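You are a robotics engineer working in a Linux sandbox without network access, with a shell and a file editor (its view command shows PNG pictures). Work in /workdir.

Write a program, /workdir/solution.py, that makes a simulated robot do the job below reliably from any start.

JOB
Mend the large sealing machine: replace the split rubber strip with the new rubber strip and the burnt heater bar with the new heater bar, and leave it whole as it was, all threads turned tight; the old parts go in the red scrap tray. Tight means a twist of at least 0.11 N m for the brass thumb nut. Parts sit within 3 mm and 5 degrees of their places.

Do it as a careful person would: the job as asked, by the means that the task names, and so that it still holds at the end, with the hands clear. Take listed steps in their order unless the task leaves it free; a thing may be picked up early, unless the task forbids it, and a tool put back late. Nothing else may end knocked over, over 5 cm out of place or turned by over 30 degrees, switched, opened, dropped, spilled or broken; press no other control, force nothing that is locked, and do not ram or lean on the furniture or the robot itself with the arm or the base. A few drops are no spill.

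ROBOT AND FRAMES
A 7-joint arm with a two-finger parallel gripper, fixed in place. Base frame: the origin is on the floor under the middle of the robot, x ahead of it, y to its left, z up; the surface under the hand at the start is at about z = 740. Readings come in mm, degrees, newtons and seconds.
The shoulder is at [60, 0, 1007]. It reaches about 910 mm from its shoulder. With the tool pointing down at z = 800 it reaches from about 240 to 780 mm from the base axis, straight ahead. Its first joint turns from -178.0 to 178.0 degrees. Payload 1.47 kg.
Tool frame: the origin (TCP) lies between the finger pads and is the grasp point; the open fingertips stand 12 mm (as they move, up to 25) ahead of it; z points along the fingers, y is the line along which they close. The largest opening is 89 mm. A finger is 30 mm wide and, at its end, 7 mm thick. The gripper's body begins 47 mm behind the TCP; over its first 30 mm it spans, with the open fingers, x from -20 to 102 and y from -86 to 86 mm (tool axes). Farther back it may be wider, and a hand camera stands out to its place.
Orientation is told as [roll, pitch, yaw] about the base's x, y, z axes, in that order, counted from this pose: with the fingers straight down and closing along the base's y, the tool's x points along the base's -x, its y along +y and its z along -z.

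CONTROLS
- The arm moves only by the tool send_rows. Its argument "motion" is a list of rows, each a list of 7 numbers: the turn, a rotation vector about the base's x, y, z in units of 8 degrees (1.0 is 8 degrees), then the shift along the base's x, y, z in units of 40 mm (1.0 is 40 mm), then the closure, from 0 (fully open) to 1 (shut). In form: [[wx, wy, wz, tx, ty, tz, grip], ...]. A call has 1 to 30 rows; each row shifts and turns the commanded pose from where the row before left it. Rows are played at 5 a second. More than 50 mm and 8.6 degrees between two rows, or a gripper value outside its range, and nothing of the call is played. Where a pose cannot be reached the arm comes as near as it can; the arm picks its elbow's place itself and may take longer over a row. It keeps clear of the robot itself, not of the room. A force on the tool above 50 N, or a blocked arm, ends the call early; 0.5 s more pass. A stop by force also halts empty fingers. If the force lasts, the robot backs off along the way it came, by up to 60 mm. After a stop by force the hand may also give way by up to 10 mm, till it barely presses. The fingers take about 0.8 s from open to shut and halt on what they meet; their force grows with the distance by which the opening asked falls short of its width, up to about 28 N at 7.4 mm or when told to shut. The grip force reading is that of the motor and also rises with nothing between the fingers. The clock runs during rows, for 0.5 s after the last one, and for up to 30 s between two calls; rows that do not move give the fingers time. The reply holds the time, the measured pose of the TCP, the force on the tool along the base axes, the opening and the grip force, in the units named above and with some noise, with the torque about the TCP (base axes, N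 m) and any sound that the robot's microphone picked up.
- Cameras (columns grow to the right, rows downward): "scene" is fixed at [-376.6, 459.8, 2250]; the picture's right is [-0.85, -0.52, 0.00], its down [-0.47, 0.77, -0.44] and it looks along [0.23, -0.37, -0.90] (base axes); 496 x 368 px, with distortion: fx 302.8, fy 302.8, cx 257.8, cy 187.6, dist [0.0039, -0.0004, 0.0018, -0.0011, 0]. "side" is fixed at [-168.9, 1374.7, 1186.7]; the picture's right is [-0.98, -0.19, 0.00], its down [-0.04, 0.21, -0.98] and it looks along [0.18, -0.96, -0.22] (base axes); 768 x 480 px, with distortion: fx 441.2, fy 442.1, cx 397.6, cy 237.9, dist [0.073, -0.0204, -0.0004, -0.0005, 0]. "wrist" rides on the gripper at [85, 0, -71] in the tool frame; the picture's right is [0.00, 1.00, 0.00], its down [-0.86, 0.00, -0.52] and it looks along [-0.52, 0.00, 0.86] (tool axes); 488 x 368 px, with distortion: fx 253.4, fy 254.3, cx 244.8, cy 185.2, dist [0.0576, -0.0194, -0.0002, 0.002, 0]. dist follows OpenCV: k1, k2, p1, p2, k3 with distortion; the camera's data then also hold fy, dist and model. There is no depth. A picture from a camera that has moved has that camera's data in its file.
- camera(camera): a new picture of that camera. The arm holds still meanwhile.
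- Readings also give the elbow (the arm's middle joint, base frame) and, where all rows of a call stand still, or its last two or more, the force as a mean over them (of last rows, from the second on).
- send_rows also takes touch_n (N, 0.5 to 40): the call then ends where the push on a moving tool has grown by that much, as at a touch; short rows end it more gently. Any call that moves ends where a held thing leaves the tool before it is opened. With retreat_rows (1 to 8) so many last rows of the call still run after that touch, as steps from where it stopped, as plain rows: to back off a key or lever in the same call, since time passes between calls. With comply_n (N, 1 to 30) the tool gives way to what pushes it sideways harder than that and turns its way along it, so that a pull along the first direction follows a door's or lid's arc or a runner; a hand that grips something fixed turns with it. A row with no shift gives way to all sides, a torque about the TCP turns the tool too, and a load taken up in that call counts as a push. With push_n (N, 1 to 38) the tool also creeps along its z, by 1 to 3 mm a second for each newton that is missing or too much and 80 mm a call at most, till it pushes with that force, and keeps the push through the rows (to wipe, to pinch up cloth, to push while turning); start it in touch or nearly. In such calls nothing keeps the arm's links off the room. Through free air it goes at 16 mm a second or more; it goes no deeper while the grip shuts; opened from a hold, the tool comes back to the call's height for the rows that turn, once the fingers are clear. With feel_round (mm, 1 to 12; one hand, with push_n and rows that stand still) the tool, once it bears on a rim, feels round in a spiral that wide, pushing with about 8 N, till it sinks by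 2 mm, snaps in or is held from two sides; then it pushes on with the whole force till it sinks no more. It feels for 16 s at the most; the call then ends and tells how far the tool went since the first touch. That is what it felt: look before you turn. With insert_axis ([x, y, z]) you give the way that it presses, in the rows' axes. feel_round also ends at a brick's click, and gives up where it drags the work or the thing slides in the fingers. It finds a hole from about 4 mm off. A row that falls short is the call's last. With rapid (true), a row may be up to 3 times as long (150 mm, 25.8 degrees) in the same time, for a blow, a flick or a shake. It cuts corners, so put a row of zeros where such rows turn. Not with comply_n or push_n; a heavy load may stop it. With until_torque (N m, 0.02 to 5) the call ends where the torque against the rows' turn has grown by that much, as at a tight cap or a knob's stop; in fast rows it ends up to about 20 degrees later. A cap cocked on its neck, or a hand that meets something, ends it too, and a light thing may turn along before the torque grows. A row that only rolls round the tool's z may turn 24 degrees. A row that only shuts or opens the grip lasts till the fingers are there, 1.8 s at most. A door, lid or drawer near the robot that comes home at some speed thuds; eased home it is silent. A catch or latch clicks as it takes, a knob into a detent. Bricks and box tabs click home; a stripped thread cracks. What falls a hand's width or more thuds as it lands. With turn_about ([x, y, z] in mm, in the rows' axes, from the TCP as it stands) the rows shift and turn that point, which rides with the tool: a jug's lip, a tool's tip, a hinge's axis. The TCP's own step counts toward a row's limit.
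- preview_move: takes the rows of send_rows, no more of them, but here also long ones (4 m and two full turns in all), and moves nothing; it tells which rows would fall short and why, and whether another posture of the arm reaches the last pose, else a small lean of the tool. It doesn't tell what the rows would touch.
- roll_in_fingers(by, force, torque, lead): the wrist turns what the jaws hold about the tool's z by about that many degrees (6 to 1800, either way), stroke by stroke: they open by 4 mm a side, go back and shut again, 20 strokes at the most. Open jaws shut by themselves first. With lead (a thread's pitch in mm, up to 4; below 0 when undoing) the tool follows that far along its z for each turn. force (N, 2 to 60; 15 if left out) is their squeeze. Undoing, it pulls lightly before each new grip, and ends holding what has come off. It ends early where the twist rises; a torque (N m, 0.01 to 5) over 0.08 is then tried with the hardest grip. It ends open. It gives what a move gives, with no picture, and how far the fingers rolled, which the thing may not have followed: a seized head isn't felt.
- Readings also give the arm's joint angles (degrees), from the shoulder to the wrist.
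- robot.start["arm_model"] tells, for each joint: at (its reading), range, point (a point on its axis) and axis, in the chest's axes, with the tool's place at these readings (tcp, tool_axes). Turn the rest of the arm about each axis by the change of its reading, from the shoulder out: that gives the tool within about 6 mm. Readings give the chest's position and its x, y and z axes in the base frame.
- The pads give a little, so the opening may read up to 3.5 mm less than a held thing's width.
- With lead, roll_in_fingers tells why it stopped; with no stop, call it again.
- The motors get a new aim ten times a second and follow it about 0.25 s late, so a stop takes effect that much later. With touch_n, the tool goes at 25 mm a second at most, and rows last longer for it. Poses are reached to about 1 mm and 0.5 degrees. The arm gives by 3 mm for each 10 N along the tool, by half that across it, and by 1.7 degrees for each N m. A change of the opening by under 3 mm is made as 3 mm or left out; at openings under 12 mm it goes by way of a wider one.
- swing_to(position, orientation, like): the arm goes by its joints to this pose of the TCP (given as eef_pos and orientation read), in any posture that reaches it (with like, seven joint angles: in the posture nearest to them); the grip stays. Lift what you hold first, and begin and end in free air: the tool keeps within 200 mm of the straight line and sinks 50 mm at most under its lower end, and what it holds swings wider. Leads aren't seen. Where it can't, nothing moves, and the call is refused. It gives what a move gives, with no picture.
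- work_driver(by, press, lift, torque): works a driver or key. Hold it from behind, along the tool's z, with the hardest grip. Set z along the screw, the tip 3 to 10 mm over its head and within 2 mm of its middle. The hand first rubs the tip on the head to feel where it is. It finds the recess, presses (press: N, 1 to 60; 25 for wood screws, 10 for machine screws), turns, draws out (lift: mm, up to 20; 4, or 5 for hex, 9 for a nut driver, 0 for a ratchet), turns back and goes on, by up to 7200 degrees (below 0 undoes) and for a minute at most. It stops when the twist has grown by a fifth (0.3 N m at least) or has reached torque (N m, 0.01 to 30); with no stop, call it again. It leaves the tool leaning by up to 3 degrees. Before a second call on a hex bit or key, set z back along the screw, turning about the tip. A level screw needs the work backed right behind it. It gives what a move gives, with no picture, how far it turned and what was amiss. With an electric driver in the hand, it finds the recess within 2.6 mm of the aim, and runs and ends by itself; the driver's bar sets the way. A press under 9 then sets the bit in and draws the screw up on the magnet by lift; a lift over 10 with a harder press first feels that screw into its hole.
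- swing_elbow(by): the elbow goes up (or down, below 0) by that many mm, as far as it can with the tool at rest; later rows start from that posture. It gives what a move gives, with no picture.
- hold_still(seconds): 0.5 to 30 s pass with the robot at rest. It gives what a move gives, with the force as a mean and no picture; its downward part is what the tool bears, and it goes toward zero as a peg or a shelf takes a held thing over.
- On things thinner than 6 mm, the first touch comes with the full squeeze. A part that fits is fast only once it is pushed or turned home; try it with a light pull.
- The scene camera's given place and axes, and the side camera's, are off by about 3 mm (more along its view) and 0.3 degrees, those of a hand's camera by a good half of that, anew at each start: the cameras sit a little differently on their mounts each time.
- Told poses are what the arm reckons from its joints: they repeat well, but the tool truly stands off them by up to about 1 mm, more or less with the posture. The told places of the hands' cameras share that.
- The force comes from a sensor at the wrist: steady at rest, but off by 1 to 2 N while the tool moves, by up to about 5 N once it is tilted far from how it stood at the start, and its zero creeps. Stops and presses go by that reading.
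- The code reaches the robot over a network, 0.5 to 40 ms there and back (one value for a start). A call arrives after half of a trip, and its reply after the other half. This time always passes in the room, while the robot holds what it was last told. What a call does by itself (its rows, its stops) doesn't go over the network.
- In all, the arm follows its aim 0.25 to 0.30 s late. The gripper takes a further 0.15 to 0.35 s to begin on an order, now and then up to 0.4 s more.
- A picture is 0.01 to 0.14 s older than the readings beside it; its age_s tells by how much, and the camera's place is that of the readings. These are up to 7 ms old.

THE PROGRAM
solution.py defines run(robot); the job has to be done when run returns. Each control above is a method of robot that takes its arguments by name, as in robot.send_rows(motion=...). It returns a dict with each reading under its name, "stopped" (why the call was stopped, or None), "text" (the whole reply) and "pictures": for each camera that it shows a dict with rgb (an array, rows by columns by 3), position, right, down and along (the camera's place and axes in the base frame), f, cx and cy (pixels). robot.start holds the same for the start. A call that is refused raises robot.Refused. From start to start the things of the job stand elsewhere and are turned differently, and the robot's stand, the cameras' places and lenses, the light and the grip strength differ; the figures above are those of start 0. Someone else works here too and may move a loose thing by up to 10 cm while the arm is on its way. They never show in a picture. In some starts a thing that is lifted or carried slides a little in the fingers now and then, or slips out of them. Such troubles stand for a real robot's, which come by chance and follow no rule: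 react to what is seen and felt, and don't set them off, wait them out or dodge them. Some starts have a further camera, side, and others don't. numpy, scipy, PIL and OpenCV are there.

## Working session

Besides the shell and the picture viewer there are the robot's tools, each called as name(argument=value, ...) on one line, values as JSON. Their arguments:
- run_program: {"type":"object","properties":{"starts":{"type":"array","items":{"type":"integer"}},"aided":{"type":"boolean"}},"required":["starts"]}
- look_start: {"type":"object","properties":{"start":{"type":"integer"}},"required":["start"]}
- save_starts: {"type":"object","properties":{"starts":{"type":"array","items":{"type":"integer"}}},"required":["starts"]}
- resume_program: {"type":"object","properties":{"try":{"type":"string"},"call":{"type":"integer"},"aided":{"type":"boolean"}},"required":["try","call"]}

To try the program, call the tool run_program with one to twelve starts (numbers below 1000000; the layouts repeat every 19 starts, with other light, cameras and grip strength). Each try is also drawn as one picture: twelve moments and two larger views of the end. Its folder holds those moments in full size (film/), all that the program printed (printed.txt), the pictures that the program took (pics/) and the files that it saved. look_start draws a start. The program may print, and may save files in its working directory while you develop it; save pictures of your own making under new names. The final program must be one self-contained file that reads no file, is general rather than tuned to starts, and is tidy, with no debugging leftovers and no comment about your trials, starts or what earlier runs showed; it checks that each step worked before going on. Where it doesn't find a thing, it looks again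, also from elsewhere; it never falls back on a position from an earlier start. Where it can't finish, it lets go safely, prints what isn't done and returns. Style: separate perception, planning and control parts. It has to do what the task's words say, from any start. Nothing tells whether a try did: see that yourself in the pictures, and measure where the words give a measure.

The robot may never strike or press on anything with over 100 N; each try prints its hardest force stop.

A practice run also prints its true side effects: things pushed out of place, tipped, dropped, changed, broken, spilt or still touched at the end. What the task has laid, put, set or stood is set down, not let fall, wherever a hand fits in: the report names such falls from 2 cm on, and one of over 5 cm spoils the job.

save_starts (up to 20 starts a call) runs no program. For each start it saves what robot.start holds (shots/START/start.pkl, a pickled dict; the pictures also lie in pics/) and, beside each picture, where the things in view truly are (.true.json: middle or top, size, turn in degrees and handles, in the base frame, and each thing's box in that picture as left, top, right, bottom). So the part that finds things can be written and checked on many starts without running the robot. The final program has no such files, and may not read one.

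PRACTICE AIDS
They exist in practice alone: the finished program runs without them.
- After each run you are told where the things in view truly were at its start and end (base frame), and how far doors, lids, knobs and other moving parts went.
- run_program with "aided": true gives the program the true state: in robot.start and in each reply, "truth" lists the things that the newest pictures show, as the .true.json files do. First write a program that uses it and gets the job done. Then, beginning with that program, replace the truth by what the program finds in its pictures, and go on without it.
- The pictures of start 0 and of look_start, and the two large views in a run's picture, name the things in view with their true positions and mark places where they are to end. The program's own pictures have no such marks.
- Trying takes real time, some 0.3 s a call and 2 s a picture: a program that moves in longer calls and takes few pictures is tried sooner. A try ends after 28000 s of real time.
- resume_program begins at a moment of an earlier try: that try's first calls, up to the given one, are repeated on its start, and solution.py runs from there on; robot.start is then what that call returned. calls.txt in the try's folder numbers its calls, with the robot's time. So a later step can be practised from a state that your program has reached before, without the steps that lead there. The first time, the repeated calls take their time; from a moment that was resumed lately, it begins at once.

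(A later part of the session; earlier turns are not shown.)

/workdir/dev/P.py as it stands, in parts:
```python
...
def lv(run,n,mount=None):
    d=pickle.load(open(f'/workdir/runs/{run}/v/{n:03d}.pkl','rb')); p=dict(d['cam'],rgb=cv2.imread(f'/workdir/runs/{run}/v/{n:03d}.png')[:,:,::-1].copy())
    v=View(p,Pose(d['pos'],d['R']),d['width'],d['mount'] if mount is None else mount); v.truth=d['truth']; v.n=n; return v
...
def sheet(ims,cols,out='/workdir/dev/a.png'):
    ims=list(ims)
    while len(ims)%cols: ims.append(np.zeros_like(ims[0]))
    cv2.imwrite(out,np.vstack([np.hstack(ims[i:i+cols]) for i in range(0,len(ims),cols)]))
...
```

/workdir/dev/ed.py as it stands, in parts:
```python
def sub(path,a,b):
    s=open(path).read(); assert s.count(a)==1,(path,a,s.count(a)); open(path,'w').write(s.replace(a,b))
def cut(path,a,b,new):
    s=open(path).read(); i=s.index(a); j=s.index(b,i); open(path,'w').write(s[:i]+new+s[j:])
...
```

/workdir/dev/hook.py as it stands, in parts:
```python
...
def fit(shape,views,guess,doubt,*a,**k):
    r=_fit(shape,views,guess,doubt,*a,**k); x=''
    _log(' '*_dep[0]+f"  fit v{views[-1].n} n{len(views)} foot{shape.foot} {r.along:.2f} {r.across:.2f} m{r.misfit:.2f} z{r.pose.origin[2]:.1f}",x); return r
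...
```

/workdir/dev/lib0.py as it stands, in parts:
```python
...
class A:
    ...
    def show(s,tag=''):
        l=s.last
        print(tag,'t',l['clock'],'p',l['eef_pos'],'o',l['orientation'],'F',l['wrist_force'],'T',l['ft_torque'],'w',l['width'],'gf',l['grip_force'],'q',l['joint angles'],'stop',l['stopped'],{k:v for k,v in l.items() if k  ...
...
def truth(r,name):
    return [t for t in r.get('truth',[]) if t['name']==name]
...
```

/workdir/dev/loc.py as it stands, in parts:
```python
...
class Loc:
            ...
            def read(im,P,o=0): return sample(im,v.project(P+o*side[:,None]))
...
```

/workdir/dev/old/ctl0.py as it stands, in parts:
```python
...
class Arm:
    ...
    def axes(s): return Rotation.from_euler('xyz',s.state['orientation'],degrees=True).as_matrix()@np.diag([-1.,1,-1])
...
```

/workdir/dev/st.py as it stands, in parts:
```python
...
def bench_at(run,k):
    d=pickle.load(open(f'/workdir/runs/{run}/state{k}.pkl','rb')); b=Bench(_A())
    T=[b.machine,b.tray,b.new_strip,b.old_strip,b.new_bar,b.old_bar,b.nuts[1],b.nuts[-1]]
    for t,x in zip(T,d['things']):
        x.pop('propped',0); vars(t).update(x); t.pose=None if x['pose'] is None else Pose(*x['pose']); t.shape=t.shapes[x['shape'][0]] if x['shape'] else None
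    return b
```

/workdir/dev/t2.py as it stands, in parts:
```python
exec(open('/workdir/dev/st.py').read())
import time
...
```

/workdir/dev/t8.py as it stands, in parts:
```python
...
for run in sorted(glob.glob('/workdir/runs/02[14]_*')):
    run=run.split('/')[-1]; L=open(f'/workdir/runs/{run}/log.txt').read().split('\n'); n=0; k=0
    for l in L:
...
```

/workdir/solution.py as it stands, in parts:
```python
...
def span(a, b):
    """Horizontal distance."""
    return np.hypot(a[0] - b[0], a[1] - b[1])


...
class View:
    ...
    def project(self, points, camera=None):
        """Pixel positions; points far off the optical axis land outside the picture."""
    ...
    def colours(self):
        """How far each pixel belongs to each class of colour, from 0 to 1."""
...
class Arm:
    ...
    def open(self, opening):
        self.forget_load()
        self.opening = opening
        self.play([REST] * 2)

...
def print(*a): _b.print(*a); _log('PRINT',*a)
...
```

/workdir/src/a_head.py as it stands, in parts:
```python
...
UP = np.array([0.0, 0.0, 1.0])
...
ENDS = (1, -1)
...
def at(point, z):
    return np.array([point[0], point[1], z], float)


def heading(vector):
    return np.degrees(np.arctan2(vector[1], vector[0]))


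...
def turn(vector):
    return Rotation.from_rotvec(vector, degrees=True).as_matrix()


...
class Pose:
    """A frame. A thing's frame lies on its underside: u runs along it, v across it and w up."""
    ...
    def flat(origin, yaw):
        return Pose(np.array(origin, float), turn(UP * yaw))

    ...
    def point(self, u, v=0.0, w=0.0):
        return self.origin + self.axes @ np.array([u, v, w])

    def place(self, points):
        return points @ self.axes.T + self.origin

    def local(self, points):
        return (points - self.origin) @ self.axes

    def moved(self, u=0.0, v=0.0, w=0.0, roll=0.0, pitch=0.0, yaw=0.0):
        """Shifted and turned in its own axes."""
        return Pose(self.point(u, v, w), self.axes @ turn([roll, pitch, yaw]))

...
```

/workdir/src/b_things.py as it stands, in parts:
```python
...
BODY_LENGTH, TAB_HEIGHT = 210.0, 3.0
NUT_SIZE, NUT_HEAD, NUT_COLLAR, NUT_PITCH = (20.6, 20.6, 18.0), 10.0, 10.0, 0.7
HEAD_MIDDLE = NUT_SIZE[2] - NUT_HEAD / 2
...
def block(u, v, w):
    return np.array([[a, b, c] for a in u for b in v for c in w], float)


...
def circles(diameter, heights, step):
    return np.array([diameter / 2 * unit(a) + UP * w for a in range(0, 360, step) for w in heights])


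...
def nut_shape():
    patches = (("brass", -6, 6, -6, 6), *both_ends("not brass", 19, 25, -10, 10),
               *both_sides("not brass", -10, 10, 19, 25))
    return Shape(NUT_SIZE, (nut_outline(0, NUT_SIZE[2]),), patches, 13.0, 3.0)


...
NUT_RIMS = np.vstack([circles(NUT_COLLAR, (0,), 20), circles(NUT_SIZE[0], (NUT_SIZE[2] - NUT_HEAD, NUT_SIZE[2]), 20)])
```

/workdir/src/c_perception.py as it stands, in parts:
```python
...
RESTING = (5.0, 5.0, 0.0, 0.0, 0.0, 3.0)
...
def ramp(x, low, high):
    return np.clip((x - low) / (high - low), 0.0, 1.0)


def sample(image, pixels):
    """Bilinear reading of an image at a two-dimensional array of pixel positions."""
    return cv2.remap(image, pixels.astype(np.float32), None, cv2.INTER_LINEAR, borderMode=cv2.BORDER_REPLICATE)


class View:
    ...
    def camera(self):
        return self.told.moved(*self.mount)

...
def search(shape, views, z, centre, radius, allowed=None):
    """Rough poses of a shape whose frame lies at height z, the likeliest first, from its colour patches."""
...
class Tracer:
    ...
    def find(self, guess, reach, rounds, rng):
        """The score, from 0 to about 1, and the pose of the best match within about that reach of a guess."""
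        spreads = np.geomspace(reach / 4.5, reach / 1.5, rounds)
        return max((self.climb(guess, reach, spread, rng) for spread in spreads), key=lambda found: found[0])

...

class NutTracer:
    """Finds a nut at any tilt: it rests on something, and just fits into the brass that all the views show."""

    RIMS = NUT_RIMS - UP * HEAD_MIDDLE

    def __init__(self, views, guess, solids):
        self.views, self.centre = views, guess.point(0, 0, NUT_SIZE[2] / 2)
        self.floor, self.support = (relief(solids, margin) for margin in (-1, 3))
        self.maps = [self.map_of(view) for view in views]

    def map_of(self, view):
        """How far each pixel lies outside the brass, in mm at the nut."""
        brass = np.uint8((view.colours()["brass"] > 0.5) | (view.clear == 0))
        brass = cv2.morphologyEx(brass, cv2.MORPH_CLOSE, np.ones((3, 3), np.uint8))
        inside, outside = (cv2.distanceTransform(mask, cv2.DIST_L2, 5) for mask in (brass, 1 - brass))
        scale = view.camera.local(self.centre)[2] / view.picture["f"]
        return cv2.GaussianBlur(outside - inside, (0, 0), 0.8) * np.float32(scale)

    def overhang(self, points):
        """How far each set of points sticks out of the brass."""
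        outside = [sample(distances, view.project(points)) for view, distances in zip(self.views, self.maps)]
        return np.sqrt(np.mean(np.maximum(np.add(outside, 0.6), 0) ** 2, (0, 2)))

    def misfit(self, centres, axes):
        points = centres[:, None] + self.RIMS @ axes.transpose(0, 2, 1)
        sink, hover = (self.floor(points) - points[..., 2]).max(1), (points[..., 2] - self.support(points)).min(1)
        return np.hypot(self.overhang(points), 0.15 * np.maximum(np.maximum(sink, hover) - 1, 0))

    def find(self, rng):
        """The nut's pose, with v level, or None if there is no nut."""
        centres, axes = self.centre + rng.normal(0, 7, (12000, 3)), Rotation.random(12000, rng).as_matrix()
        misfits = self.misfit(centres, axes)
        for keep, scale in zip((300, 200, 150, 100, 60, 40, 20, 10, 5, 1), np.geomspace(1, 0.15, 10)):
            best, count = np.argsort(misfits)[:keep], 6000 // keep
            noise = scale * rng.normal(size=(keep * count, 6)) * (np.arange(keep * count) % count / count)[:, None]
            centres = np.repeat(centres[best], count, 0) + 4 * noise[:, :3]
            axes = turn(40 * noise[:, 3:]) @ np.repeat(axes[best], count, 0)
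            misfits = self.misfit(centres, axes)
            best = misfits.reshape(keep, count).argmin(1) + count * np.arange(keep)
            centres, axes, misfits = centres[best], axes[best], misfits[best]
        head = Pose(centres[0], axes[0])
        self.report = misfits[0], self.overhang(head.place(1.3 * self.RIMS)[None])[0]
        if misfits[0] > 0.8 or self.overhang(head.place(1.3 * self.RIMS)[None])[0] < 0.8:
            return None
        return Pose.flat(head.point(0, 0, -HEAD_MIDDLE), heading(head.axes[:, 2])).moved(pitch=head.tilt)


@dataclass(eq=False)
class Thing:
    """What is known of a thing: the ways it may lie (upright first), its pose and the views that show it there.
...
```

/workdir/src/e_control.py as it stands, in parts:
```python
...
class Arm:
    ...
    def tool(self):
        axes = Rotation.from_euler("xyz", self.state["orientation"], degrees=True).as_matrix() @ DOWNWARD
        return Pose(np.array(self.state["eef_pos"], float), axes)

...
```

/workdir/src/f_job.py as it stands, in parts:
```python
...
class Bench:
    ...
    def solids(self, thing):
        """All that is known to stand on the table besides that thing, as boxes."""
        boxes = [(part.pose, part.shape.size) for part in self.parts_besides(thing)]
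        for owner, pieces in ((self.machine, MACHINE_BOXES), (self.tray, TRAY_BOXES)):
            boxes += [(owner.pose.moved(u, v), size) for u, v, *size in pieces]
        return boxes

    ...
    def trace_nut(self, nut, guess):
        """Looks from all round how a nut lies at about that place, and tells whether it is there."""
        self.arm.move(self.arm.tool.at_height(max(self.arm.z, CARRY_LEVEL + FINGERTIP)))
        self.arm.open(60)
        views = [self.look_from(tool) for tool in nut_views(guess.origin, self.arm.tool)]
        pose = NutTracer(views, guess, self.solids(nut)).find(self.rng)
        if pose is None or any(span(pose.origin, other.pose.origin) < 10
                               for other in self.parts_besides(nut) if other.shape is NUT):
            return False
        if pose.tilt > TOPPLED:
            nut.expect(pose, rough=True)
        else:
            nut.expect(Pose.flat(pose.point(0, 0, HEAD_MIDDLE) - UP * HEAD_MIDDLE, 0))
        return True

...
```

```bash
cd /workdir; cat build.sh dev/hook.py dev/nutexp.py dev/e1.py dev/st.py dev/P.py dev/nl.sh dev/ed.py; ls runs/047_start118 | head; ls runs/047_start118/v | head -30; du -sh runs/047_start118; df -h . | tail -1
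```

```text
#!/bin/bash
# build.sh [dev [extra file]]: joins the sources into solution.py
cd /workdir; cat src/[a-f]_*.py > solution.py
[ "$1" = dev ] && cat dev/hook.py $2 >> solution.py
python -m py_compile solution.py && wc -l solution.py


# ================= DEV HOOK (not part of the final program)
import pickle as _pk, os as _os, traceback as _tb, builtins as _b
_L=open('log.txt','w'); _T={}; _cnt=[0]; _nv=[0]; _dep=[0]
def _log(*a): _b.print(*a,file=_L); _L.flush()
def print(*a): _b.print(*a); _log('PRINT',*a)
def _f(v,n=1): return ' '.join(f'{x:.{n}f}' for x in np.ravel(v))
def _upd(r):
    n={}
    for t in r.get('truth',[]):
        if 'yaw' in t: n.setdefault(t['name'],[]).append(t)
    _T.update(n)
_NAMES={'new strip':'new rubber strip','split strip':'split rubber strip','new heater bar':'new heater bar','burnt heater bar':'burnt heater bar','thumb nut':'brass thumb nut','scrap tray':'red scrap tray','machine':'large vacuum sealer'}
def _true(thing,p):
    ts=_T.get(_NAMES[thing.name],[])
    if not ts: return ''
    t=min(ts,key=lambda t:span(t['centre'],p)); return f"TRUE {_f(t['centre'],0)} y{t['yaw']:g} t{t['tilt']} {_f(t['foot_top_z'],0)}"
class _R:
    def __init__(s,r): s.r=r; s.start=r.start; s.Refused=r.Refused; _upd(r.start); s.arm=None
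    def _show(s,l,tag):
        _cnt[0]+=1; _upd(l)
        ex={k:v for k,v in l.items() if k not in('clock','eef_pos','orientation','wrist_force','ft_torque','width','grip_force','joint angles','stopped','text','pictures','elbow','chest position','chest axes','truth','arm_model',"joints allow a turn about the tool's z of",'mean force') and not k.startswith('stopped')}
        a=s.arm; tr=_true(a.load,l['eef_pos']) if a and a.load else ''
        _log(' '*_dep[0]+f". #{_cnt[0]} {tag} t{l['clock']:.0f} p {_f(l['eef_pos'])} o {_f(l['orientation'])} F {_f(l['wrist_force'])} T {_f(l['ft_torque'],2)} w {l['width']} q7 {l['joint angles'][6]:.0f}",(l['stopped'] or '')[:45],ex or '',tr)
        return l
    def send_rows(s,motion,**k):
        m=np.array(motion); return s._show(s.r.send_rows(motion=motion,**k),f"{len(m)}r d[{_f(m[:,3:6].sum(0)*40)}]"+''.join(f' {a[:5]}' for a in k))
    def swing_to(s,**k): return s._show(s.r.swing_to(**k),'swing')
    def camera(s,**k):
        r=s.r.camera(**k); _cnt[0]+=1; _upd(r); return r
def _wrap(cls,name,post=None):
    f=getattr(cls,name)
    def g(self,*a,**k):
        _log(' '*_dep[0]+'>',name,*[x.name if isinstance(x,Thing) else x for x in a if isinstance(x,(Thing,int,float))]); _dep[0]+=1
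        try: r=f(self,*a,**k)
        finally: _dep[0]-=1
        if post: _log(' '*_dep[0]+'<',name,post(self,r,*a))
        return r
    setattr(cls,name,g)
for _n in [n for n in vars(Job) if not n.startswith('_') and n not in('steps','persist','grip_nut','reach_down','touch_deck','touch_top')]: _wrap(Job,_n)
_wrap(Job,'touch_top',lambda s,r,*a:f'{r:.2f}')
for _n in('discover','find','refind_machine'): _wrap(Bench,_n)
_wrap(Tracer,'find',lambda s,r,*a:f'{r[0]:.2f} {_f(r[1].point(0,0,6.5))} y{r[1].yaw:.1f} p{np.degrees(r[1].axes[2,0]):.1f}'); _wrap(Bench,'trace',lambda s,r,*a:_ps(a[0]))
_wrap(Bench,'find_machine',lambda s,r,*a:f"mount {_f(s.arm.mount,2)} {_f(s.machine.pose.origin) if s.machine.pose else None}")
_wrap(Bench,'machine_here',lambda s,r,*a:f"local {_f(r.within(s.machine.pose).origin,2)} {r.within(s.machine.pose).yaw:.2f}")
_ps=lambda s:f"{s.name} {_f(s.pose.origin)} y{s.pose.yaw:.1f} p{-np.degrees(s.pose.axes[2,0]):.1f} foot {s.shape.foot} {_true(s,s.pose.origin)}" if s.pose else 'none'
_wrap(Thing,'spot',lambda s,r,*a:f"{r} "+_ps(s)); _wrap(Thing,'follow',lambda s,r,*a:f"{r:.1f} "+_ps(s))
_wrap(NutTracer,'find',lambda s,r,*a:f"{_f(getattr(s,'report',0),2)} "+(f"mid {_f(r.point(0,0,9))} tilt {r.tilt:.0f} head {heading(r.axes[:,1])-90:.0f}" if r else 'none')+' '+_true(Thing('thumb nut',(NUT,)),s.centre))
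_fit=fit
def fit(shape,views,guess,doubt,*a,**k):
    r=_fit(shape,views,guess,doubt,*a,**k); x=''
    _log(' '*_dep[0]+f"  fit v{views[-1].n} n{len(views)} foot{shape.foot} {r.along:.2f} {r.across:.2f} m{r.misfit:.2f} z{r.pose.origin[2]:.1f}",x); return r
_look=Arm.look
def _lk(self):
    v=_look(self); _nv[0]+=1; v.n=_nv[0]; _os.makedirs('v',exist_ok=True)
    cv2.imwrite(f'v/{v.n:03d}.png',v.picture['rgb'][:,:,::-1])
    _pk.dump(dict(cam={k:x for k,x in v.picture.items() if k!='rgb'},pos=v.tool.origin,R=v.tool.axes,width=self.state['width'],mount=self.mount.copy(),truth=dict(_T),call=_cnt[0]),open(f'v/{v.n:03d}.pkl','wb')); _log(' '*_dep[0]+f'  view {v.n}'); return v
Arm.look=_lk
_ai=Arm.__init__
def _init(self,robot): _ai(self,robot); robot.arm=self
Arm.__init__=_init
_run=run
def run(robot):
    try: _run(_R(robot))
    except Exception: _log(_tb.format_exc()); raise
# snapshots and resuming
import json as _js
def _things(b): return [b.machine,b.tray,b.new_strip,b.old_strip,b.new_bar,b.old_bar,b.nuts[1],b.nuts[-1]]
def _pp(p): return None if p is None else (p.origin,p.axes)
def _up(p): return None if p is None else Pose(*p)
def _snap(job,k):
    a,b=job.arm,job.bench; T=_things(b)
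    d=dict(job={n:x for n,x in vars(job).items() if n not in('arm','bench')},call=_cnt[0],opening=a.opening,mount=a.mount.copy(),load=T.index(a.load) if a.load else None,held=_pp(a.held),truth=dict(_T),
      things=[{**{n:x for n,x in vars(t).items() if n not in("shapes","shape","pose","views","snags")},'pose':_pp(t.pose),'shape':[i for i,s in enumerate(t.shapes) if s is t.shape]} for t in T])
    _pk.dump(d,open(f'state{k}.pkl','wb')); _log(f'STEP {k} at call {_cnt[0]}')
def _restore(job,run,k):
    d=_pk.load(open(f'/workdir/runs/{run}/state{k}.pkl','rb')); a,b=job.arm,job.bench; T=_things(b)
    vars(job).update(d['job']); _cnt[0]=d['call']; a.opening=d['opening']; a.mount[:]=d['mount']; a.load=None if d['load'] is None else T[d['load']]; a.held=_up(d['held']); _T.update(d['truth'])
    for t,x in zip(T,d['things']):
        x.pop('propped',0); vars(t).update(x); t.pose=_up(x['pose']); t.shape=t.shapes[x['shape'][0]] if x['shape'] else None
_CFG=dict(resume=None,stop=99,exp=None)
_steps=Job.steps
def _st(self):
    S=_steps(self); k0=0
    if _CFG['resume']: _restore(self,*_CFG['resume']); k0=_CFG['resume'][1]
    if _CFG['exp']: return [('experiment',lambda:_CFG['exp'](self))]
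    seen=set()
    def mk(k,f):
        def g():
            if k not in seen: seen.add(k); _snap(self,k)
            return f()
        return g
    return [(n,mk(k,f)) for k,(n,f) in enumerate(S) if k0<=k<_CFG['stop']]
Job.steps=_st
# drops nuts on purpose (development only)
import random as _rd
def _nutexp(job):
    arm,b=job.arm,job.bench; R=_rd.Random(_CFG.get('seed',1)); m=b.machine.pose
    for i in range(_CFG.get('n',4)):
        end=R.choice(ENDS); nut=b.nuts[end]
        job.look_at_stud(end)
        job.persist(lambda:job.pick_nut(nut,mid_yaw(nut.pose.origin)+R.uniform(-90,90)))
        u,v=R.uniform(118,132),R.uniform(8,50); pitch=R.choice(_CFG.get('pitches',(35,45,60))); yaw=mid_yaw(nut.pose.origin)+R.uniform(-100,100)
        if R.random()<_CFG.get('table',0): u,v=R.uniform(175,190),R.uniform(30,100)
        p=m.point(end*u,v,DECK+20+9); arm.move(arm.tool.raised(30))
        up=hand(p+UP*40,yaw); b.travel(up); g=up.moved(pitch=pitch); g=g.shifted(p-arm.held.carried(g).point(0,0,9))
        arm.move(g,step=15); arm.open(30); nut.lost=True; arm.move(arm.tool.raised(30)); arm.move(up)
        _log('DROP',i,end,f'{u:.0f} {v:.0f} pitch {pitch} yaw {yaw:.0f}',_true(nut,p))
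        job.persist(lambda:job.undo_nut(end))
        b.look_from(hand(nut.pose.point(0,0,80),yaw_of(arm.tool)))
        _log('DONE',i,_f(nut.pose.origin),_true(nut,nut.pose.origin))
_CFG['exp']=_nutexp
# drops nuts on purpose (development only)
import random as _rd
def _nutexp(job):
    arm,b=job.arm,job.bench; R=_rd.Random(_CFG.get('seed',1)); m=b.machine.pose
    for i in range(_CFG.get('n',4)):
        end=R.choice(ENDS); nut=b.nuts[end]
        job.look_at_stud(end)
        job.persist(lambda:job.pick_nut(nut,mid_yaw(nut.pose.origin)+R.uniform(-90,90)))
        u,v=R.uniform(118,132),R.uniform(8,50); pitch=R.choice(_CFG.get('pitches',(35,45,60))); yaw=mid_yaw(nut.pose.origin)+R.uniform(-100,100)
        if R.random()<_CFG.get('table',0): u,v=R.uniform(175,190),R.uniform(30,100)
        p=m.point(end*u,v,DECK+20+9); arm.move(arm.tool.raised(30))
        up=hand(p+UP*40,yaw); b.travel(up); g=up.moved(pitch=pitch); g=g.shifted(p-arm.held.carried(g).point(0,0,9))
        arm.move(g,step=15); arm.open(30); nut.lost=True; arm.move(arm.tool.raised(30)); arm.move(up)
        _log('DROP',i,end,f'{u:.0f} {v:.0f} pitch {pitch} yaw {yaw:.0f}',_true(nut,p))
        job.persist(lambda:job.undo_nut(end))
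        b.look_from(hand(nut.pose.point(0,0,80),yaw_of(arm.tool)))
        _log('DONE',i,_f(nut.pose.origin),_true(nut,nut.pose.origin))
_CFG['exp']=_nutexp
_CFG.update(resume=('036_start118',9),n=3,seed=1)
exec(open('/workdir/dev/P.py').read())
class _A: load=None
def bench_at(run,k):
    d=pickle.load(open(f'/workdir/runs/{run}/state{k}.pkl','rb')); b=Bench(_A())
    T=[b.machine,b.tray,b.new_strip,b.old_strip,b.new_bar,b.old_bar,b.nuts[1],b.nuts[-1]]
    for t,x in zip(T,d['things']):
        x.pop('propped',0); vars(t).update(x); t.pose=None if x['pose'] is None else Pose(*x['pose']); t.shape=t.shapes[x['shape'][0]] if x['shape'] else None
    return b
import sys,glob,pickle; sys.path.insert(0,'/workdir/dev')
exec(''.join(open(f).read() for f in sorted(glob.glob('/workdir/src/[a-f]_*.py'))))
from ds import load,runs
def mk(e,mount): return View(e['pic'],Pose(e['pos'],e['R']),e['width'],mount)
def lv(run,n,mount=None):
    d=pickle.load(open(f'/workdir/runs/{run}/v/{n:03d}.pkl','rb')); p=dict(d['cam'],rgb=cv2.imread(f'/workdir/runs/{run}/v/{n:03d}.png')[:,:,::-1].copy())
    v=View(p,Pose(d['pos'],d['R']),d['width'],d['mount'] if mount is None else mount); v.truth=d['truth']; v.n=n; return v
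def draw(v,F=(),sc=2):
    im=(255*(v.rgb[:,:,::-1]/255)**.7).astype(np.uint8).copy(); im[v.clear==0]=im[v.clear==0]//2+np.uint8([60,0,0])
    im=cv2.resize(im,None,fx=sc,fy=sc,interpolation=cv2.INTER_CUBIC)
    for f in (F if isinstance(F,(list,tuple)) else [F]):
        for o in f.shape.outlines:
            e=find_edges(v,o,f.pose,2.0)
            if not e: continue
            q=v.project(f.pose.place(e.points)); m=e.misses(f.pose)
            for p,ok,d in zip(q,e.found,m): cv2.circle(im,tuple(int(x) for x in((p+.5)*sc-.5).round()),1 if sc>2 else 0,(0,255,0) if ok and abs(d)<.5 else (0,255,255) if ok and abs(d)<1 else (0,0,255),-1)
    return im
def sheet(ims,cols,out='/workdir/dev/a.png'):
    ims=list(ims)
    while len(ims)%cols: ims.append(np.zeros_like(ims[0]))
    cv2.imwrite(out,np.vstack([np.hstack(ims[i:i+cols]) for i in range(0,len(ims),cols)]))
np.set_printoptions(precision=2,suppress=True,linewidth=200)
#!/bin/bash
r=${1:-$(ls /workdir/runs | tail -1)}; echo $r
grep -n "DROP\|DONE\|PRINT\|< find \|> right_nut\|> pick_toppled\|Error\|Traceback" /workdir/runs/$r/log.txt | sed 's/  */ /g' | cut -c1-170
def sub(path,a,b):
    s=open(path).read(); assert s.count(a)==1,(path,a,s.count(a)); open(path,'w').write(s.replace(a,b))
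def cut(path,a,b,new):
    s=open(path).read(); i=s.index(a); j=s.index(b,i); open(path,'w').write(s[:i]+new+s[j:])
A,D,F,C,B,P,H='src/a_head.py','src/d_planning.py','src/f_job.py','src/e_control.py','src/b_things.py','src/c_perception.py','dev/hook.py'
calls.txt
film
film.png
log.txt
pics
printed.txt
solution.py
v
001.pkl
001.png
002.pkl
002.png
003.pkl
003.png
004.pkl
004.png
005.pkl
005.png
006.pkl
006.png
007.pkl
007.png
008.pkl
008.png
009.pkl
009.png
010.pkl
010.png
011.pkl
011.png
012.pkl
012.png
013.pkl
013.png
014.pkl
014.png
015.pkl
015.png
2.2G	runs/047_start118
/dev/vda        252G  6.5G   75G   8% /
```

```bash
cd /workdir; cp dev/solution_046.py solution.py; dev/nl.sh 047_start118 | head -12; grep -n "view \|trace_nut\|< find" runs/047_start118/log.txt | head -24 | sed 's/  */ /g' | cut -c1-150
cat > dev/n1.py <<'E'
exec(open('/workdir/dev/st.py').read())
run='047_start118'
ims=[]
for n in map(int,sys.argv[1:]):
    v=lv(run,n); t=min(v.truth['brass thumb nut'],key=lambda t:span(t['centre'],(405,156)))
    c=v.project(np.array(t['centre'],float)); x,y=c.round().astype(int); r=40
    im=(255*(v.rgb[:,:,::-1]/255)**.7).astype(np.uint8); b=v.colours()['brass']
    def crop(a): 
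        a=cv2.copyMakeBorder(a,r,r,r,r,0); return cv2.resize(a[y:y+2*r,x:x+2*r],None,fx=4,fy=4,interpolation=cv2.INTER_NEAREST)
    ims.append(np.vstack([crop(im),crop(np.dstack([np.uint8(b*255)]*2+[np.uint8(np.maximum(b,v.clear==0)*255)]))]))
    print(n,t,c)
sheet(ims,len(ims))
E
```

```text
047_start118
38:DROP 0 1 129 11 pitch 35 yaw -158 TRUE 405 156 774 y115 t55 757 791
60: < find 1.28 3.33 none TRUE 405 156 774 y115 t55 757 791
76: < find 8.13 9.63 none TRUE 405 156 774 y115 t55 757 791
92: < find 9.38 9.98 none TRUE 405 156 774 y115 t55 757 791
113: < find 1.27 3.32 none TRUE 405 156 774 y115 t55 757 791
129: < find 9.35 10.04 none TRUE 405 156 774 y115 t55 757 791
145: < find 8.63 10.46 none TRUE 405 156 774 y115 t55 757 791
165: < find 1.36 3.32 none TRUE 405 156 774 y115 t55 757 791
181: < find 5.19 6.43 none TRUE 452 410 773 y155 t0 764 783
215: < find 1.34 3.29 none TRUE 405 156 774 y115 t55 757 791
231: < find 4.58 5.67 none TRUE 452 410 773 y155 t0 764 783
4: view 1
12: view 2
19: view 3
44: view 4
49: view 5
52: view 6
55: view 7
58: view 8
60: < find 1.28 3.33 none TRUE 405 156 774 y115 t55 757 791
65: view 9
68: view 10
71: view 11
74: view 12
76: < find 8.13 9.63 none TRUE 405 156 774 y115 t55 757 791
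81: view 13
84: view 14
87: view 15
90: view 16
92: < find 9.38 9.98 none TRUE 405 156 774 y115 t55 757 791
97: view 17
102: view 18
105: view 19
108: view 20
111: view 21
```

```bash
cd /workdir; python dev/n1.py 4 5 6 7 8
```

```text
4 {'name': 'brass thumb nut', 'centre': [405.0, 156.0, 774.0], 'size': [21.0, 21.0, 19.0], 'yaw': 115.0, 'tilt': 55, 'foot_top_z': [757.0, 791.0]} [275.25  72.3 ]
5 {'name': 'brass thumb nut', 'centre': [405.0, 156.0, 774.0], 'size': [21.0, 21.0, 19.0], 'yaw': 115.0, 'tilt': 55, 'foot_top_z': [757.0, 791.0]} [233.68 254.88]
6 {'name': 'brass thumb nut', 'centre': [405.0, 156.0, 774.0], 'size': [21.0, 21.0, 19.0], 'yaw': 115.0, 'tilt': 55, 'foot_top_z': [757.0, 791.0]} [257.83 250.56]
7 {'name': 'brass thumb nut', 'centre': [405.0, 156.0, 774.0], 'size': [21.0, 21.0, 19.0], 'yaw': 115.0, 'tilt': 55, 'foot_top_z': [757.0, 791.0]} [253.05 232.47]
8 {'name': 'brass thumb nut', 'centre': [405.0, 156.0, 774.0], 'size': [21.0, 21.0, 19.0], 'yaw': 115.0, 'tilt': 55, 'foot_top_z': [757.0, 791.0]} [227.24 236.3 ]
```

View /workdir/dev/a.png

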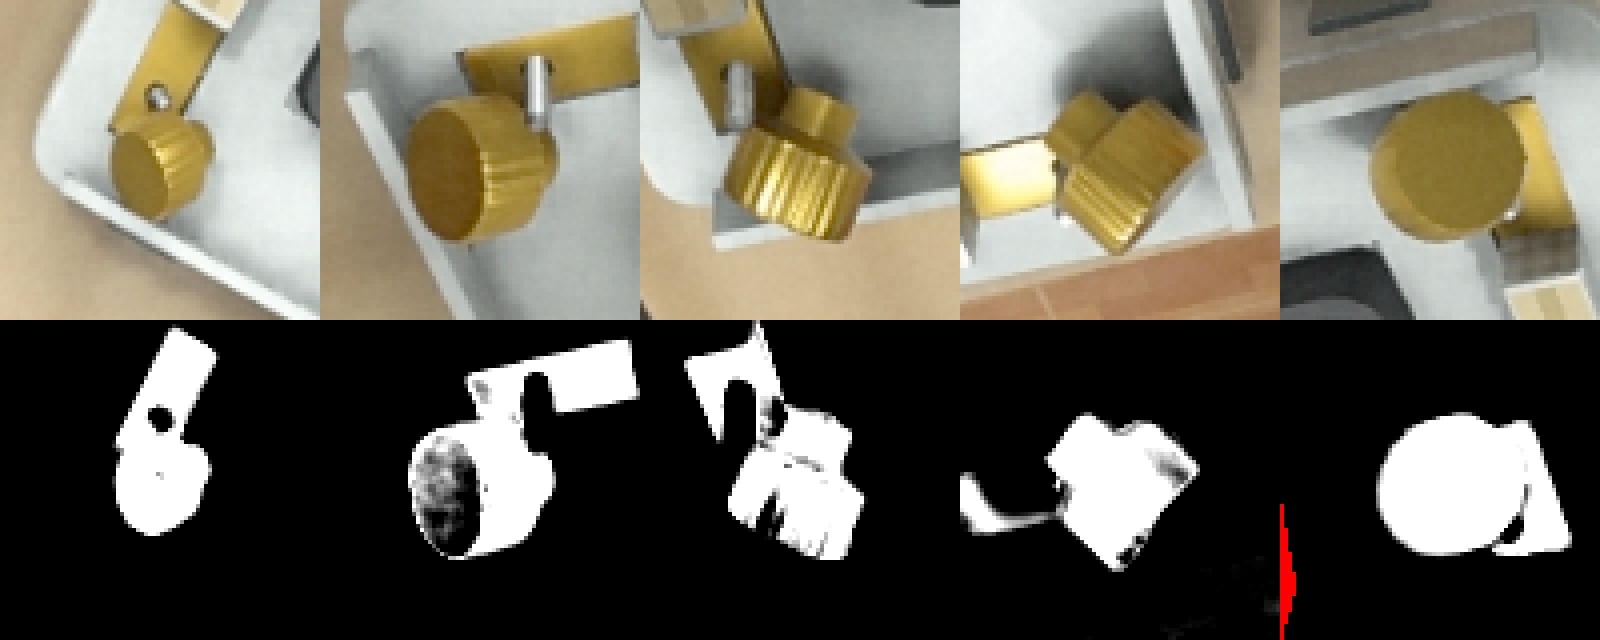

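```bash
cd /workdir; cat > dev/n2.py <<'E'
exec(open('/workdir/dev/st.py').read())
import time
run='047_start118'; b=bench_at('036_start118',9)
V=[lv(run,n) for n in (5,6,7,8)]
def map_of(self,view):
    brass=np.uint8((view.tones['yellow']>0.27)|(view.clear==0))
    brass=cv2.morphologyEx(brass,cv2.MORPH_CLOSE,np.ones((3,3),np.uint8))
    inside, outside = (cv2.distanceTransform(mask, cv2.DIST_L2, 5) for mask in (brass, 1 - brass))
    scale = view.camera.local(self.centre)[2] / view.picture["f"]
    return cv2.GaussianBlur(outside - inside, (0, 0), 0.8) * np.float32(scale)
NutTracer.map_of=map_of
src=open('/workdir/src/c_perception.py').read()
g=Pose.flat((405,156,765),0); T=NutTracer(V,g,b.solids(b.nuts[1]))
import types
ms=[]
_m=NutTracer.misfit
def mis(self,c,a):
    r=_m(self,c,a); self.last=(c[r.argmin()],a[r.argmin()]); return r
NutTracer.misfit=mis
for s in range(4):
    t=time.time(); r=T.find(np.random.default_rng(s)); h=Pose(*T.last); print(T.report,h.point(0,0,-4),h.tilt,heading(h.axes[:,2]),time.time()-t,T.overhang(h.place(T.RIMS)[None]))
ims=[]
for v,m in zip(V,T.maps):
    x,y=v.project(h.origin).round().astype(int); r=40; S=5
    im=(255*(v.rgb[:,:,::-1]/255)**.7).astype(np.uint8)
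    def crop(a):
        a=cv2.copyMakeBorder(a,r,r,r,r,0); a=cv2.resize(a[y:y+2*r,x:x+2*r],None,fx=S,fy=S,interpolation=cv2.INTER_CUBIC)
        for p in v.project(h.place(T.RIMS)): cv2.circle(a,tuple(int(k) for k in ((p-(x-r,y-r)+.5)*S-.5).round()),2,(255,0,0),-1)
        return a
    ims.append(np.vstack([crop(im),crop(np.dstack([np.uint8((m<0)*255)]*3))]))
sheet(ims,4)
E
python dev/n2.py
```

```text
(np.float64(1.194008881068846), np.float32(3.238962)) [405.69 156.86 773.97] 49.70424872660366 -131.73405753913144 1.1978697776794434 [0.99]
(np.float64(1.1947058960663062), np.float32(3.2263675)) [405.61 156.85 774.02] 49.3579823371091 -131.7636075910346 1.1510095596313477 [1.]
(np.float64(1.1942045413766698), np.float32(3.244872)) [405.73 156.79 773.98] 49.98590812704674 -132.0703829975616 1.195770025253296 [0.99]
(np.float64(1.1944547407438424), np.float32(3.223189)) [405.61 156.89 773.95] 49.39787360369424 -131.53892455830814 1.1792981624603271 [0.99]
```

View /workdir/dev/a.png

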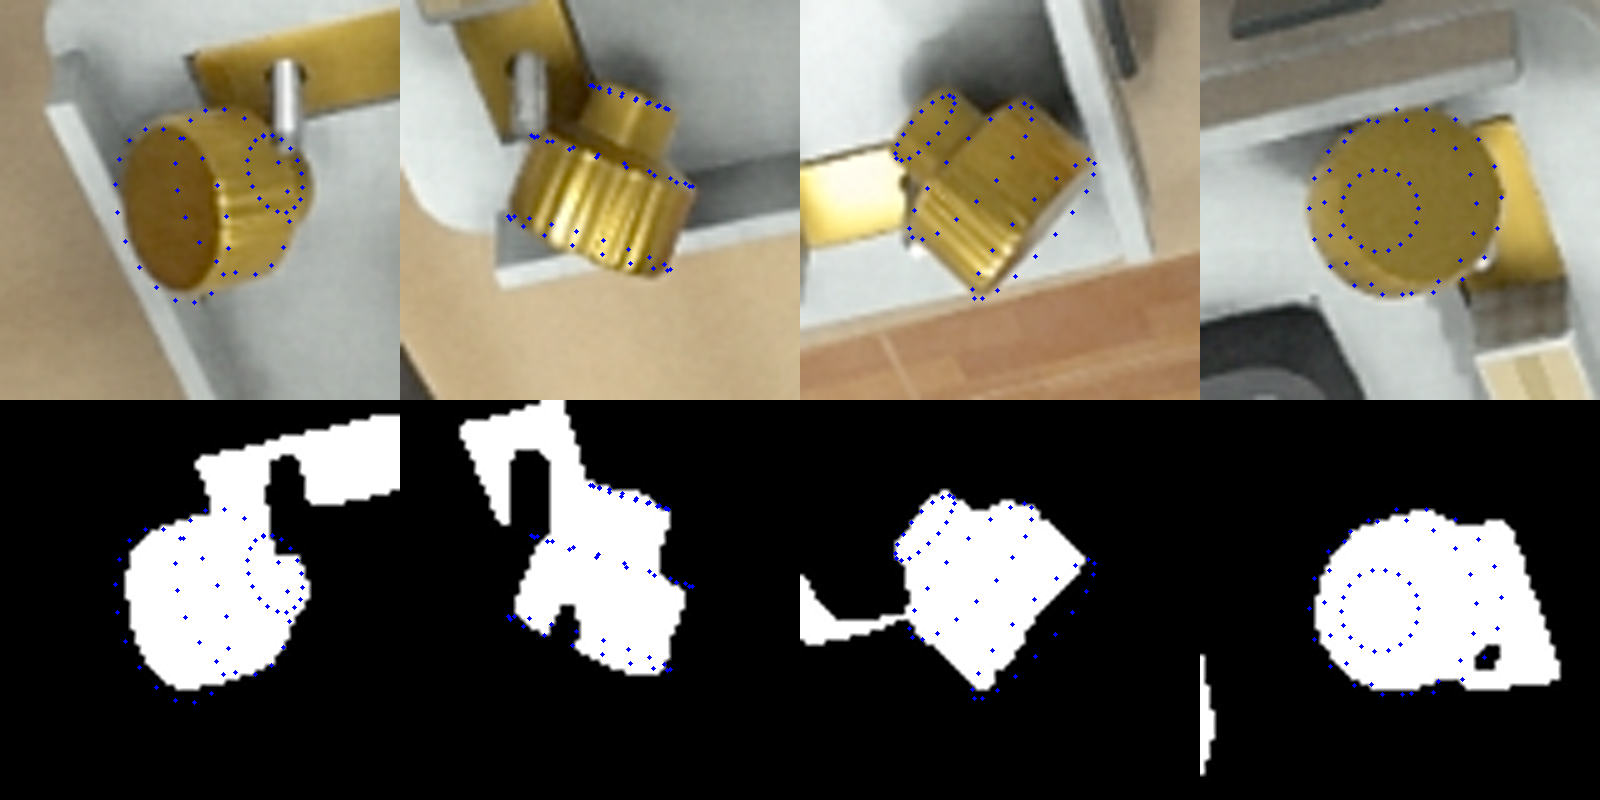

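```bash
cd /workdir; cat > dev/n3.py <<'E'
exec(open('/workdir/dev/st.py').read())
from scipy.optimize import minimize
run='047_start118'; b=bench_at('036_start118',9)
V=[lv(run,n) for n in (5,6,7,8)]
c0=np.array([405.6,156.8,774.]); S=6; r=34
bar=b.old_bar.pose
D=[]
for v in V:
    x,y=v.project(c0).round().astype(int)
    m=ramp(v.tones['yellow'],0.05,0.5)[y-r:y+r,x-r:x+r]; m=cv2.resize(m,None,fx=S,fy=S,interpolation=cv2.INTER_CUBIC)>0.5
    f=lambda P,v=v,x=x,y=y:cv2.convexHull((((v.project(P)-(x-r,y-r)+.5)*S-.5)*16).round().astype(np.int32))
    care=np.ones(m.shape,np.uint8)
    for e in ENDS: cv2.fillConvexPoly(care,f(bar.place(block((e*100,e*135),(-9,9),(0,4)))),0,shift=4)
    cv2.fillConvexPoly(care,f(b.machine.pose.place(block((119,125),(-3,3),(24,37)))),0,shift=4)
    D.append((m,care>0,f,v,x,y))
def parts(p):
    P=Pose.flat(c0+p[:3],-132+p[3]*3).moved(pitch=55+p[4]*3).moved(w=-9)
    Dh,Hh,H,Dc,ch=np.array([20.6,10,18,10,1])+p[5:]
    return [P.place(circles(Dc,(0,H-Hh),10)),P.place(np.vstack([circles(Dh,(H-Hh,H-ch),10),circles(Dh-2*ch,(H,),10)]))]
def cost(p):
    t=0
    for m,care,f,*_ in D:
        a=np.zeros(m.shape,np.uint8)
        for q in parts(p): cv2.fillConvexPoly(a,f(q),1,shift=4)
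        t+=((a!=m)&care).sum()
    return t
p=np.zeros(10); rng=np.random.default_rng(0); best=cost(p)
for k in range(5000):
    q=p+rng.normal(size=10)*(rng.random(10)<.4)*0.4*(1-k/5200); c=cost(q)
    if c<best: p,best=q,c
print(best,c0+p[:3],-132+3*p[3],55+3*p[4],'Dh Hh H Dc ch',np.array([20.6,10,18,10,1])+p[5:])
ims=[]
for m,care,f,v,x,y in D:
    im=cv2.resize((255*(v.rgb[y-r:y+r,x-r:x+r,::-1]/255)**.7).astype(np.uint8),None,fx=S,fy=S,interpolation=cv2.INTER_CUBIC)
    for q in parts(p): cv2.polylines(im,[f(q)],True,(255,0,0),1,shift=4)
    ims.append(im)
sheet(ims,4)
E
python dev/n3.py
```

```text
47511 [405.78 157.1  773.79] -133.02130847469377 55.71111354661225 Dh Hh H Dc ch [19.34 10.17 17.28 10.73 -0.06]
```

View /workdir/dev/a.png

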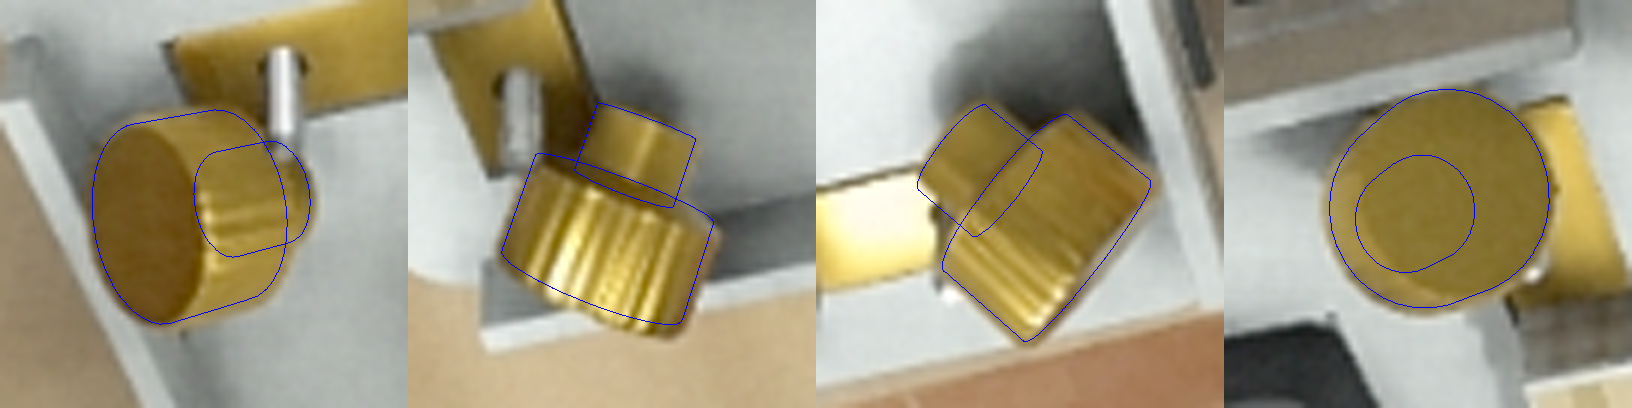

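```bash
cd /workdir; python - <<'E'
exec(open('dev/ed.py').read())
cut(P,'class NutTracer:','@dataclass(eq=False)\nclass Thing','''class NutTracer:
    """Finds a nut at any tilt as the pose in which it just fits into the brass that all the views show."""

    RIMS = NUT_RIMS - UP * HEAD_MIDDLE

    def __init__(self, views, guess):
        self.views, self.centre = views, guess.point(0, 0, NUT_SIZE[2] / 2)
        self.maps = [self.map_of(view) for view in views]

    def map_of(self, view):
        """How far each pixel lies outside the brass, in mm at the nut."""
        brass = np.uint8((view.tones["yellow"] > 0.27) | (view.clear == 0))
        brass = cv2.morphologyEx(brass, cv2.MORPH_CLOSE, np.ones((5, 5), np.uint8))
        inside, outside = (cv2.distanceTransform(mask, cv2.DIST_L2, 5) for mask in (brass, 1 - brass))
        scale = view.camera.local(self.centre)[2] / view.picture["f"]
        return cv2.GaussianBlur(outside - inside, (0, 0), 0.8) * np.float32(scale)

    def overhang(self, centres, axes):
        """How far the rims stick out of the brass in each of the poses."""
        points = centres[:, None] + self.RIMS @ axes.transpose(0, 2, 1)
        outside = [sample(distances, view.project(points)) for view, distances in zip(self.views, self.maps)]
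        return np.sqrt(np.mean(np.maximum(outside, 0) ** 2, (0, 2)))

    def find(self, rng):
        """The nut's pose, with v level, or None if the brass there is too small or too large for a nut."""
        centres, axes = self.centre + rng.normal(0, 7, (12000, 3)), Rotation.random(12000, rng).as_matrix()
        misfits = self.overhang(centres, axes)
        for keep, scale in zip((300, 200, 150, 100, 60, 40, 20, 10, 5, 1), np.geomspace(1, 0.15, 10)):
            best, count = np.argsort(misfits)[:keep], 6000 // keep
            noise = scale * rng.normal(size=(keep * count, 6)) * (np.arange(keep * count) % count / count)[:, None]
            centres = np.repeat(centres[best], count, 0) + 4 * noise[:, :3]
            axes = turn(40 * noise[:, 3:]) @ np.repeat(axes[best], count, 0)
            misfits = self.overhang(centres, axes)
            best = misfits.reshape(keep, count).argmin(1) + count * np.arange(keep)
            centres, axes, misfits = centres[best], axes[best], misfits[best]
        self.report = misfits[0], self.overhang(centres, 1.3 * axes)[0]
        if misfits[0] > 1.2 or self.overhang(centres, 1.3 * axes)[0] < 1.0:
            return None
        head = Pose(centres[0], axes[0])
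        return Pose.flat(head.point(0, 0, -HEAD_MIDDLE), heading(head.axes[:, 2])).moved(pitch=head.tilt)


''')
sub(F,'NutTracer(views, guess, self.solids(nut))','NutTracer(views, guess)')
sub(B,'(20.6, 20.6, 18.0), 10.0, 10.0, 0.7','(20.6, 20.6, 18.0), 11.0, 11.0, 0.7')
E
cat > dev/n4.py <<'E'
exec(open('/workdir/dev/st.py').read())
run='047_start118'
for k,(a,g) in enumerate(((5,(405,156,765)),(9,None),(13,None),(18,(402,158,764)))):
    V=[lv(run,n) for n in range(a,a+4)]
    if g is None: g=at(np.mean([v.tool.origin for v in V],0),764)
    T=NutTracer(V,Pose.flat(g,0)); r=T.find(np.random.default_rng(0)); print(a,g,T.report,r and (r.point(0,0,9),r.tilt,heading(r.axes[:,2])))
# upright fits with head 10 and 11
import re
for run in sorted(glob.glob('/workdir/runs/04[0-3]*'))[:8]+sorted(glob.glob('/workdir/runs/036*')):
    run=run.split('/')[-1]
    try: L=open(f'/workdir/runs/{run}/log.txt').read().split('\n')
    except: continue
    for i,l in enumerate(L):
        m=re.search(r'< follow \S+ thumb nut (\S+) (\S+) (\S+)',l)
        if m:
            n=[int(x.split()[-1]) for x in L[max(i-8,0):i] if x.strip().startswith('view')]
            if not n: continue
            v=lv(run,n[-1]); g=Pose.flat([float(x) for x in m.groups()],0); o=[]
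            for h in (10,11):
                NUT_HEAD=h; f=fit(nut_shape(),[v],g,RESTING); o.append(f'{f.pose.origin[:2]-g.origin[:2]} {f.along:.2f} {f.across:.2f} {f.misfit:.2f}')
            print(run,n[-1],*o,sep=' | ')
E
python dev/n4.py | head -40
```

```text
5 (405, 156, 765) (np.float32(0.5987972), np.float32(2.8736868)) (array([405.75, 157.21, 773.67]), np.float64(56.31015447897101), np.float64(-138.88299736157703))
9 [400.6  -31.53 764.  ] (np.float32(1.9786282), np.float32(2.580078)) None
13 [488.8    6.68 764.  ] (np.float32(3.941035), np.float32(5.3729763)) None
18 (402, 158, 764) (np.float32(0.58424246), np.float32(2.8633816)) (array([405.39, 156.55, 773.13]), np.float64(56.572176061144965), np.float64(-138.78766969146824))
042_start118 | 5 | [0.03 0.11] 0.97 0.94 0.50 | [ 0.01 -0.21] 0.97 0.94 0.50
042_start118 | 6 | [0.09 0.15] 0.97 0.96 0.39 | [ 0.07 -0.16] 0.97 0.94 0.50
042_start118 | 8 | [0. 0.] 0.00 0.00 6.75 | [0. 0.] 0.00 0.00 6.75
042_start118 | 10 | [-0.04 -0.01] 1.00 0.92 0.57 | [-0.03 -0.29] 1.00 0.93 0.60
042_start118 | 11 | [-0.05  0.01] 1.00 0.94 0.50 | [-0.06 -0.31] 1.00 0.94 0.51
042_start118 | 13 | [-0.04 -0.06] 0.97 0.92 0.65 | [-0.04 -0.4 ] 1.00 1.00 0.17
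042_start118 | 14 | [-0.08  0.01] 0.97 0.98 0.38 | [-0.1  -0.33] 1.00 1.00 0.13
043_start140 | 99 | [-0. -0.] 1.00 1.00 0.24 | [-0.37  0.05] 1.00 1.00 0.25
043_start140 | 100 | [ 0.08 -0.11] 1.00 1.00 0.33 | [-0.32 -0.03] 1.00 1.00 0.28
043_start140 | 102 | [-0.01  0.07] 0.97 0.98 0.36 | [-0.01 -0.22] 1.00 1.00 0.09
043_start140 | 103 | [0.   0.03] 0.97 0.98 0.34 | [-0.   -0.26] 1.00 1.00 0.10
043_start141 | 95 | [-0.04  0.05] 0.95 0.98 0.50 | [-0.07 -0.28] 0.95 1.00 0.55
043_start141 | 96 | [0.15 0.13] 0.97 0.96 0.40 | [ 0.14 -0.11] 1.00 0.94 0.39
043_start141 | 98 | [-0.03 -0.02] 0.97 0.90 0.83 | [ 0.03 -0.3 ] 1.00 0.91 0.60
043_start141 | 99 | [ 0.03 -0.08] 0.97 0.90 0.90 | [ 0.08 -0.5 ] 0.97 0.93 0.57
043_start147 | 85 | [0.05 0.05] 1.00 1.00 0.20 | [-0.18 -0.13] 1.00 1.00 0.27
043_start147 | 86 | [-0.07  0.04] 1.00 1.00 0.20 | [-0.31 -0.14] 1.00 1.00 0.26
043_start147 | 88 | [-3.24 -6.39] 0.07 0.29 5.33 | [-2.96 -6.96] 0.07 0.28 5.36
043_start147 | 90 | [-0.07  0.02] 0.55 0.60 3.08 | [ 0.32 -0.35] 0.55 0.61 3.02
043_start147 | 91 | [-1.01  0.94] 0.50 0.56 3.08 | [-0.63  0.54] 0.47 0.48 3.38
043_start147 | 93 | [ 0.32 -0.33] 0.42 0.47 3.79 | [ 0.11 -0.1 ] 0.39 0.43 3.90
043_start147 | 94 | [ 1.14 -0.83] 0.47 0.52 3.46 | [ 1.29 -0.89] 0.45 0.56 3.41
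043_start147 | 96 | [-0.05 -0.05] 0.53 0.44 3.66 | [ 0.48 -0.39] 0.47 0.46 3.64
043_start147 | 97 | [-0.29  0.12] 0.50 0.42 3.66 | [ 0.22 -0.32] 0.50 0.48 3.79
043_start147 | 100 | [0.35 1.19] 0.47 0.40 3.78 | [1.03 0.86] 0.50 0.45 3.69
043_start147 | 102 | [-0.36  0.38] 0.38 0.46 3.88 | [ 0.54 -0.4 ] 0.33 0.56 3.77
043_start147 | 103 | [-0.16 -0.25] 0.47 0.46 3.75 | [ 0.35 -0.63] 0.47 0.50 3.76
043_start147 | 106 | [ 0.02 -0.02] 0.50 0.46 3.67 | [ 0.58 -0.4 ] 0.53 0.43 3.70
043_start147 | 107 | [0.34 0.05] 0.47 0.51 3.53 | [ 0.72 -0.28] 0.45 0.47 3.55
043_start147 | 110 | [-0.14  0.2 ] 0.50 0.50 3.56 | [ 0.54 -0.34] 0.45 0.52 3.61
043_start147 | 111 | [0.22 0.  ] 0.55 0.65 2.93 | [ 0.57 -0.4 ] 0.50 0.60 3.13
043_start147 | 114 | [-0.08  0.03] 0.53 0.56 3.38 | [ 0.31 -0.32] 0.50 0.54 3.45
043_start147 | 115 | [0.21 0.12] 0.53 0.46 3.68 | [ 0.73 -0.25] 0.50 0.50 3.51
043_start147 | 117 | [ 0.03 -0.09] 0.55 0.52 3.35 | [ 0.24 -0.22] 0.47 0.56 3.10
043_start147 | 118 | [ 0.05 -0.06] 0.55 0.52 3.19 | [ 0.44 -0.39] 0.45 0.59 3.28
043_start147 | 120 | [-0.02 -0.04] 0.55 0.58 3.29 | [ 0.21 -0.18] 0.38 0.57 3.51
```

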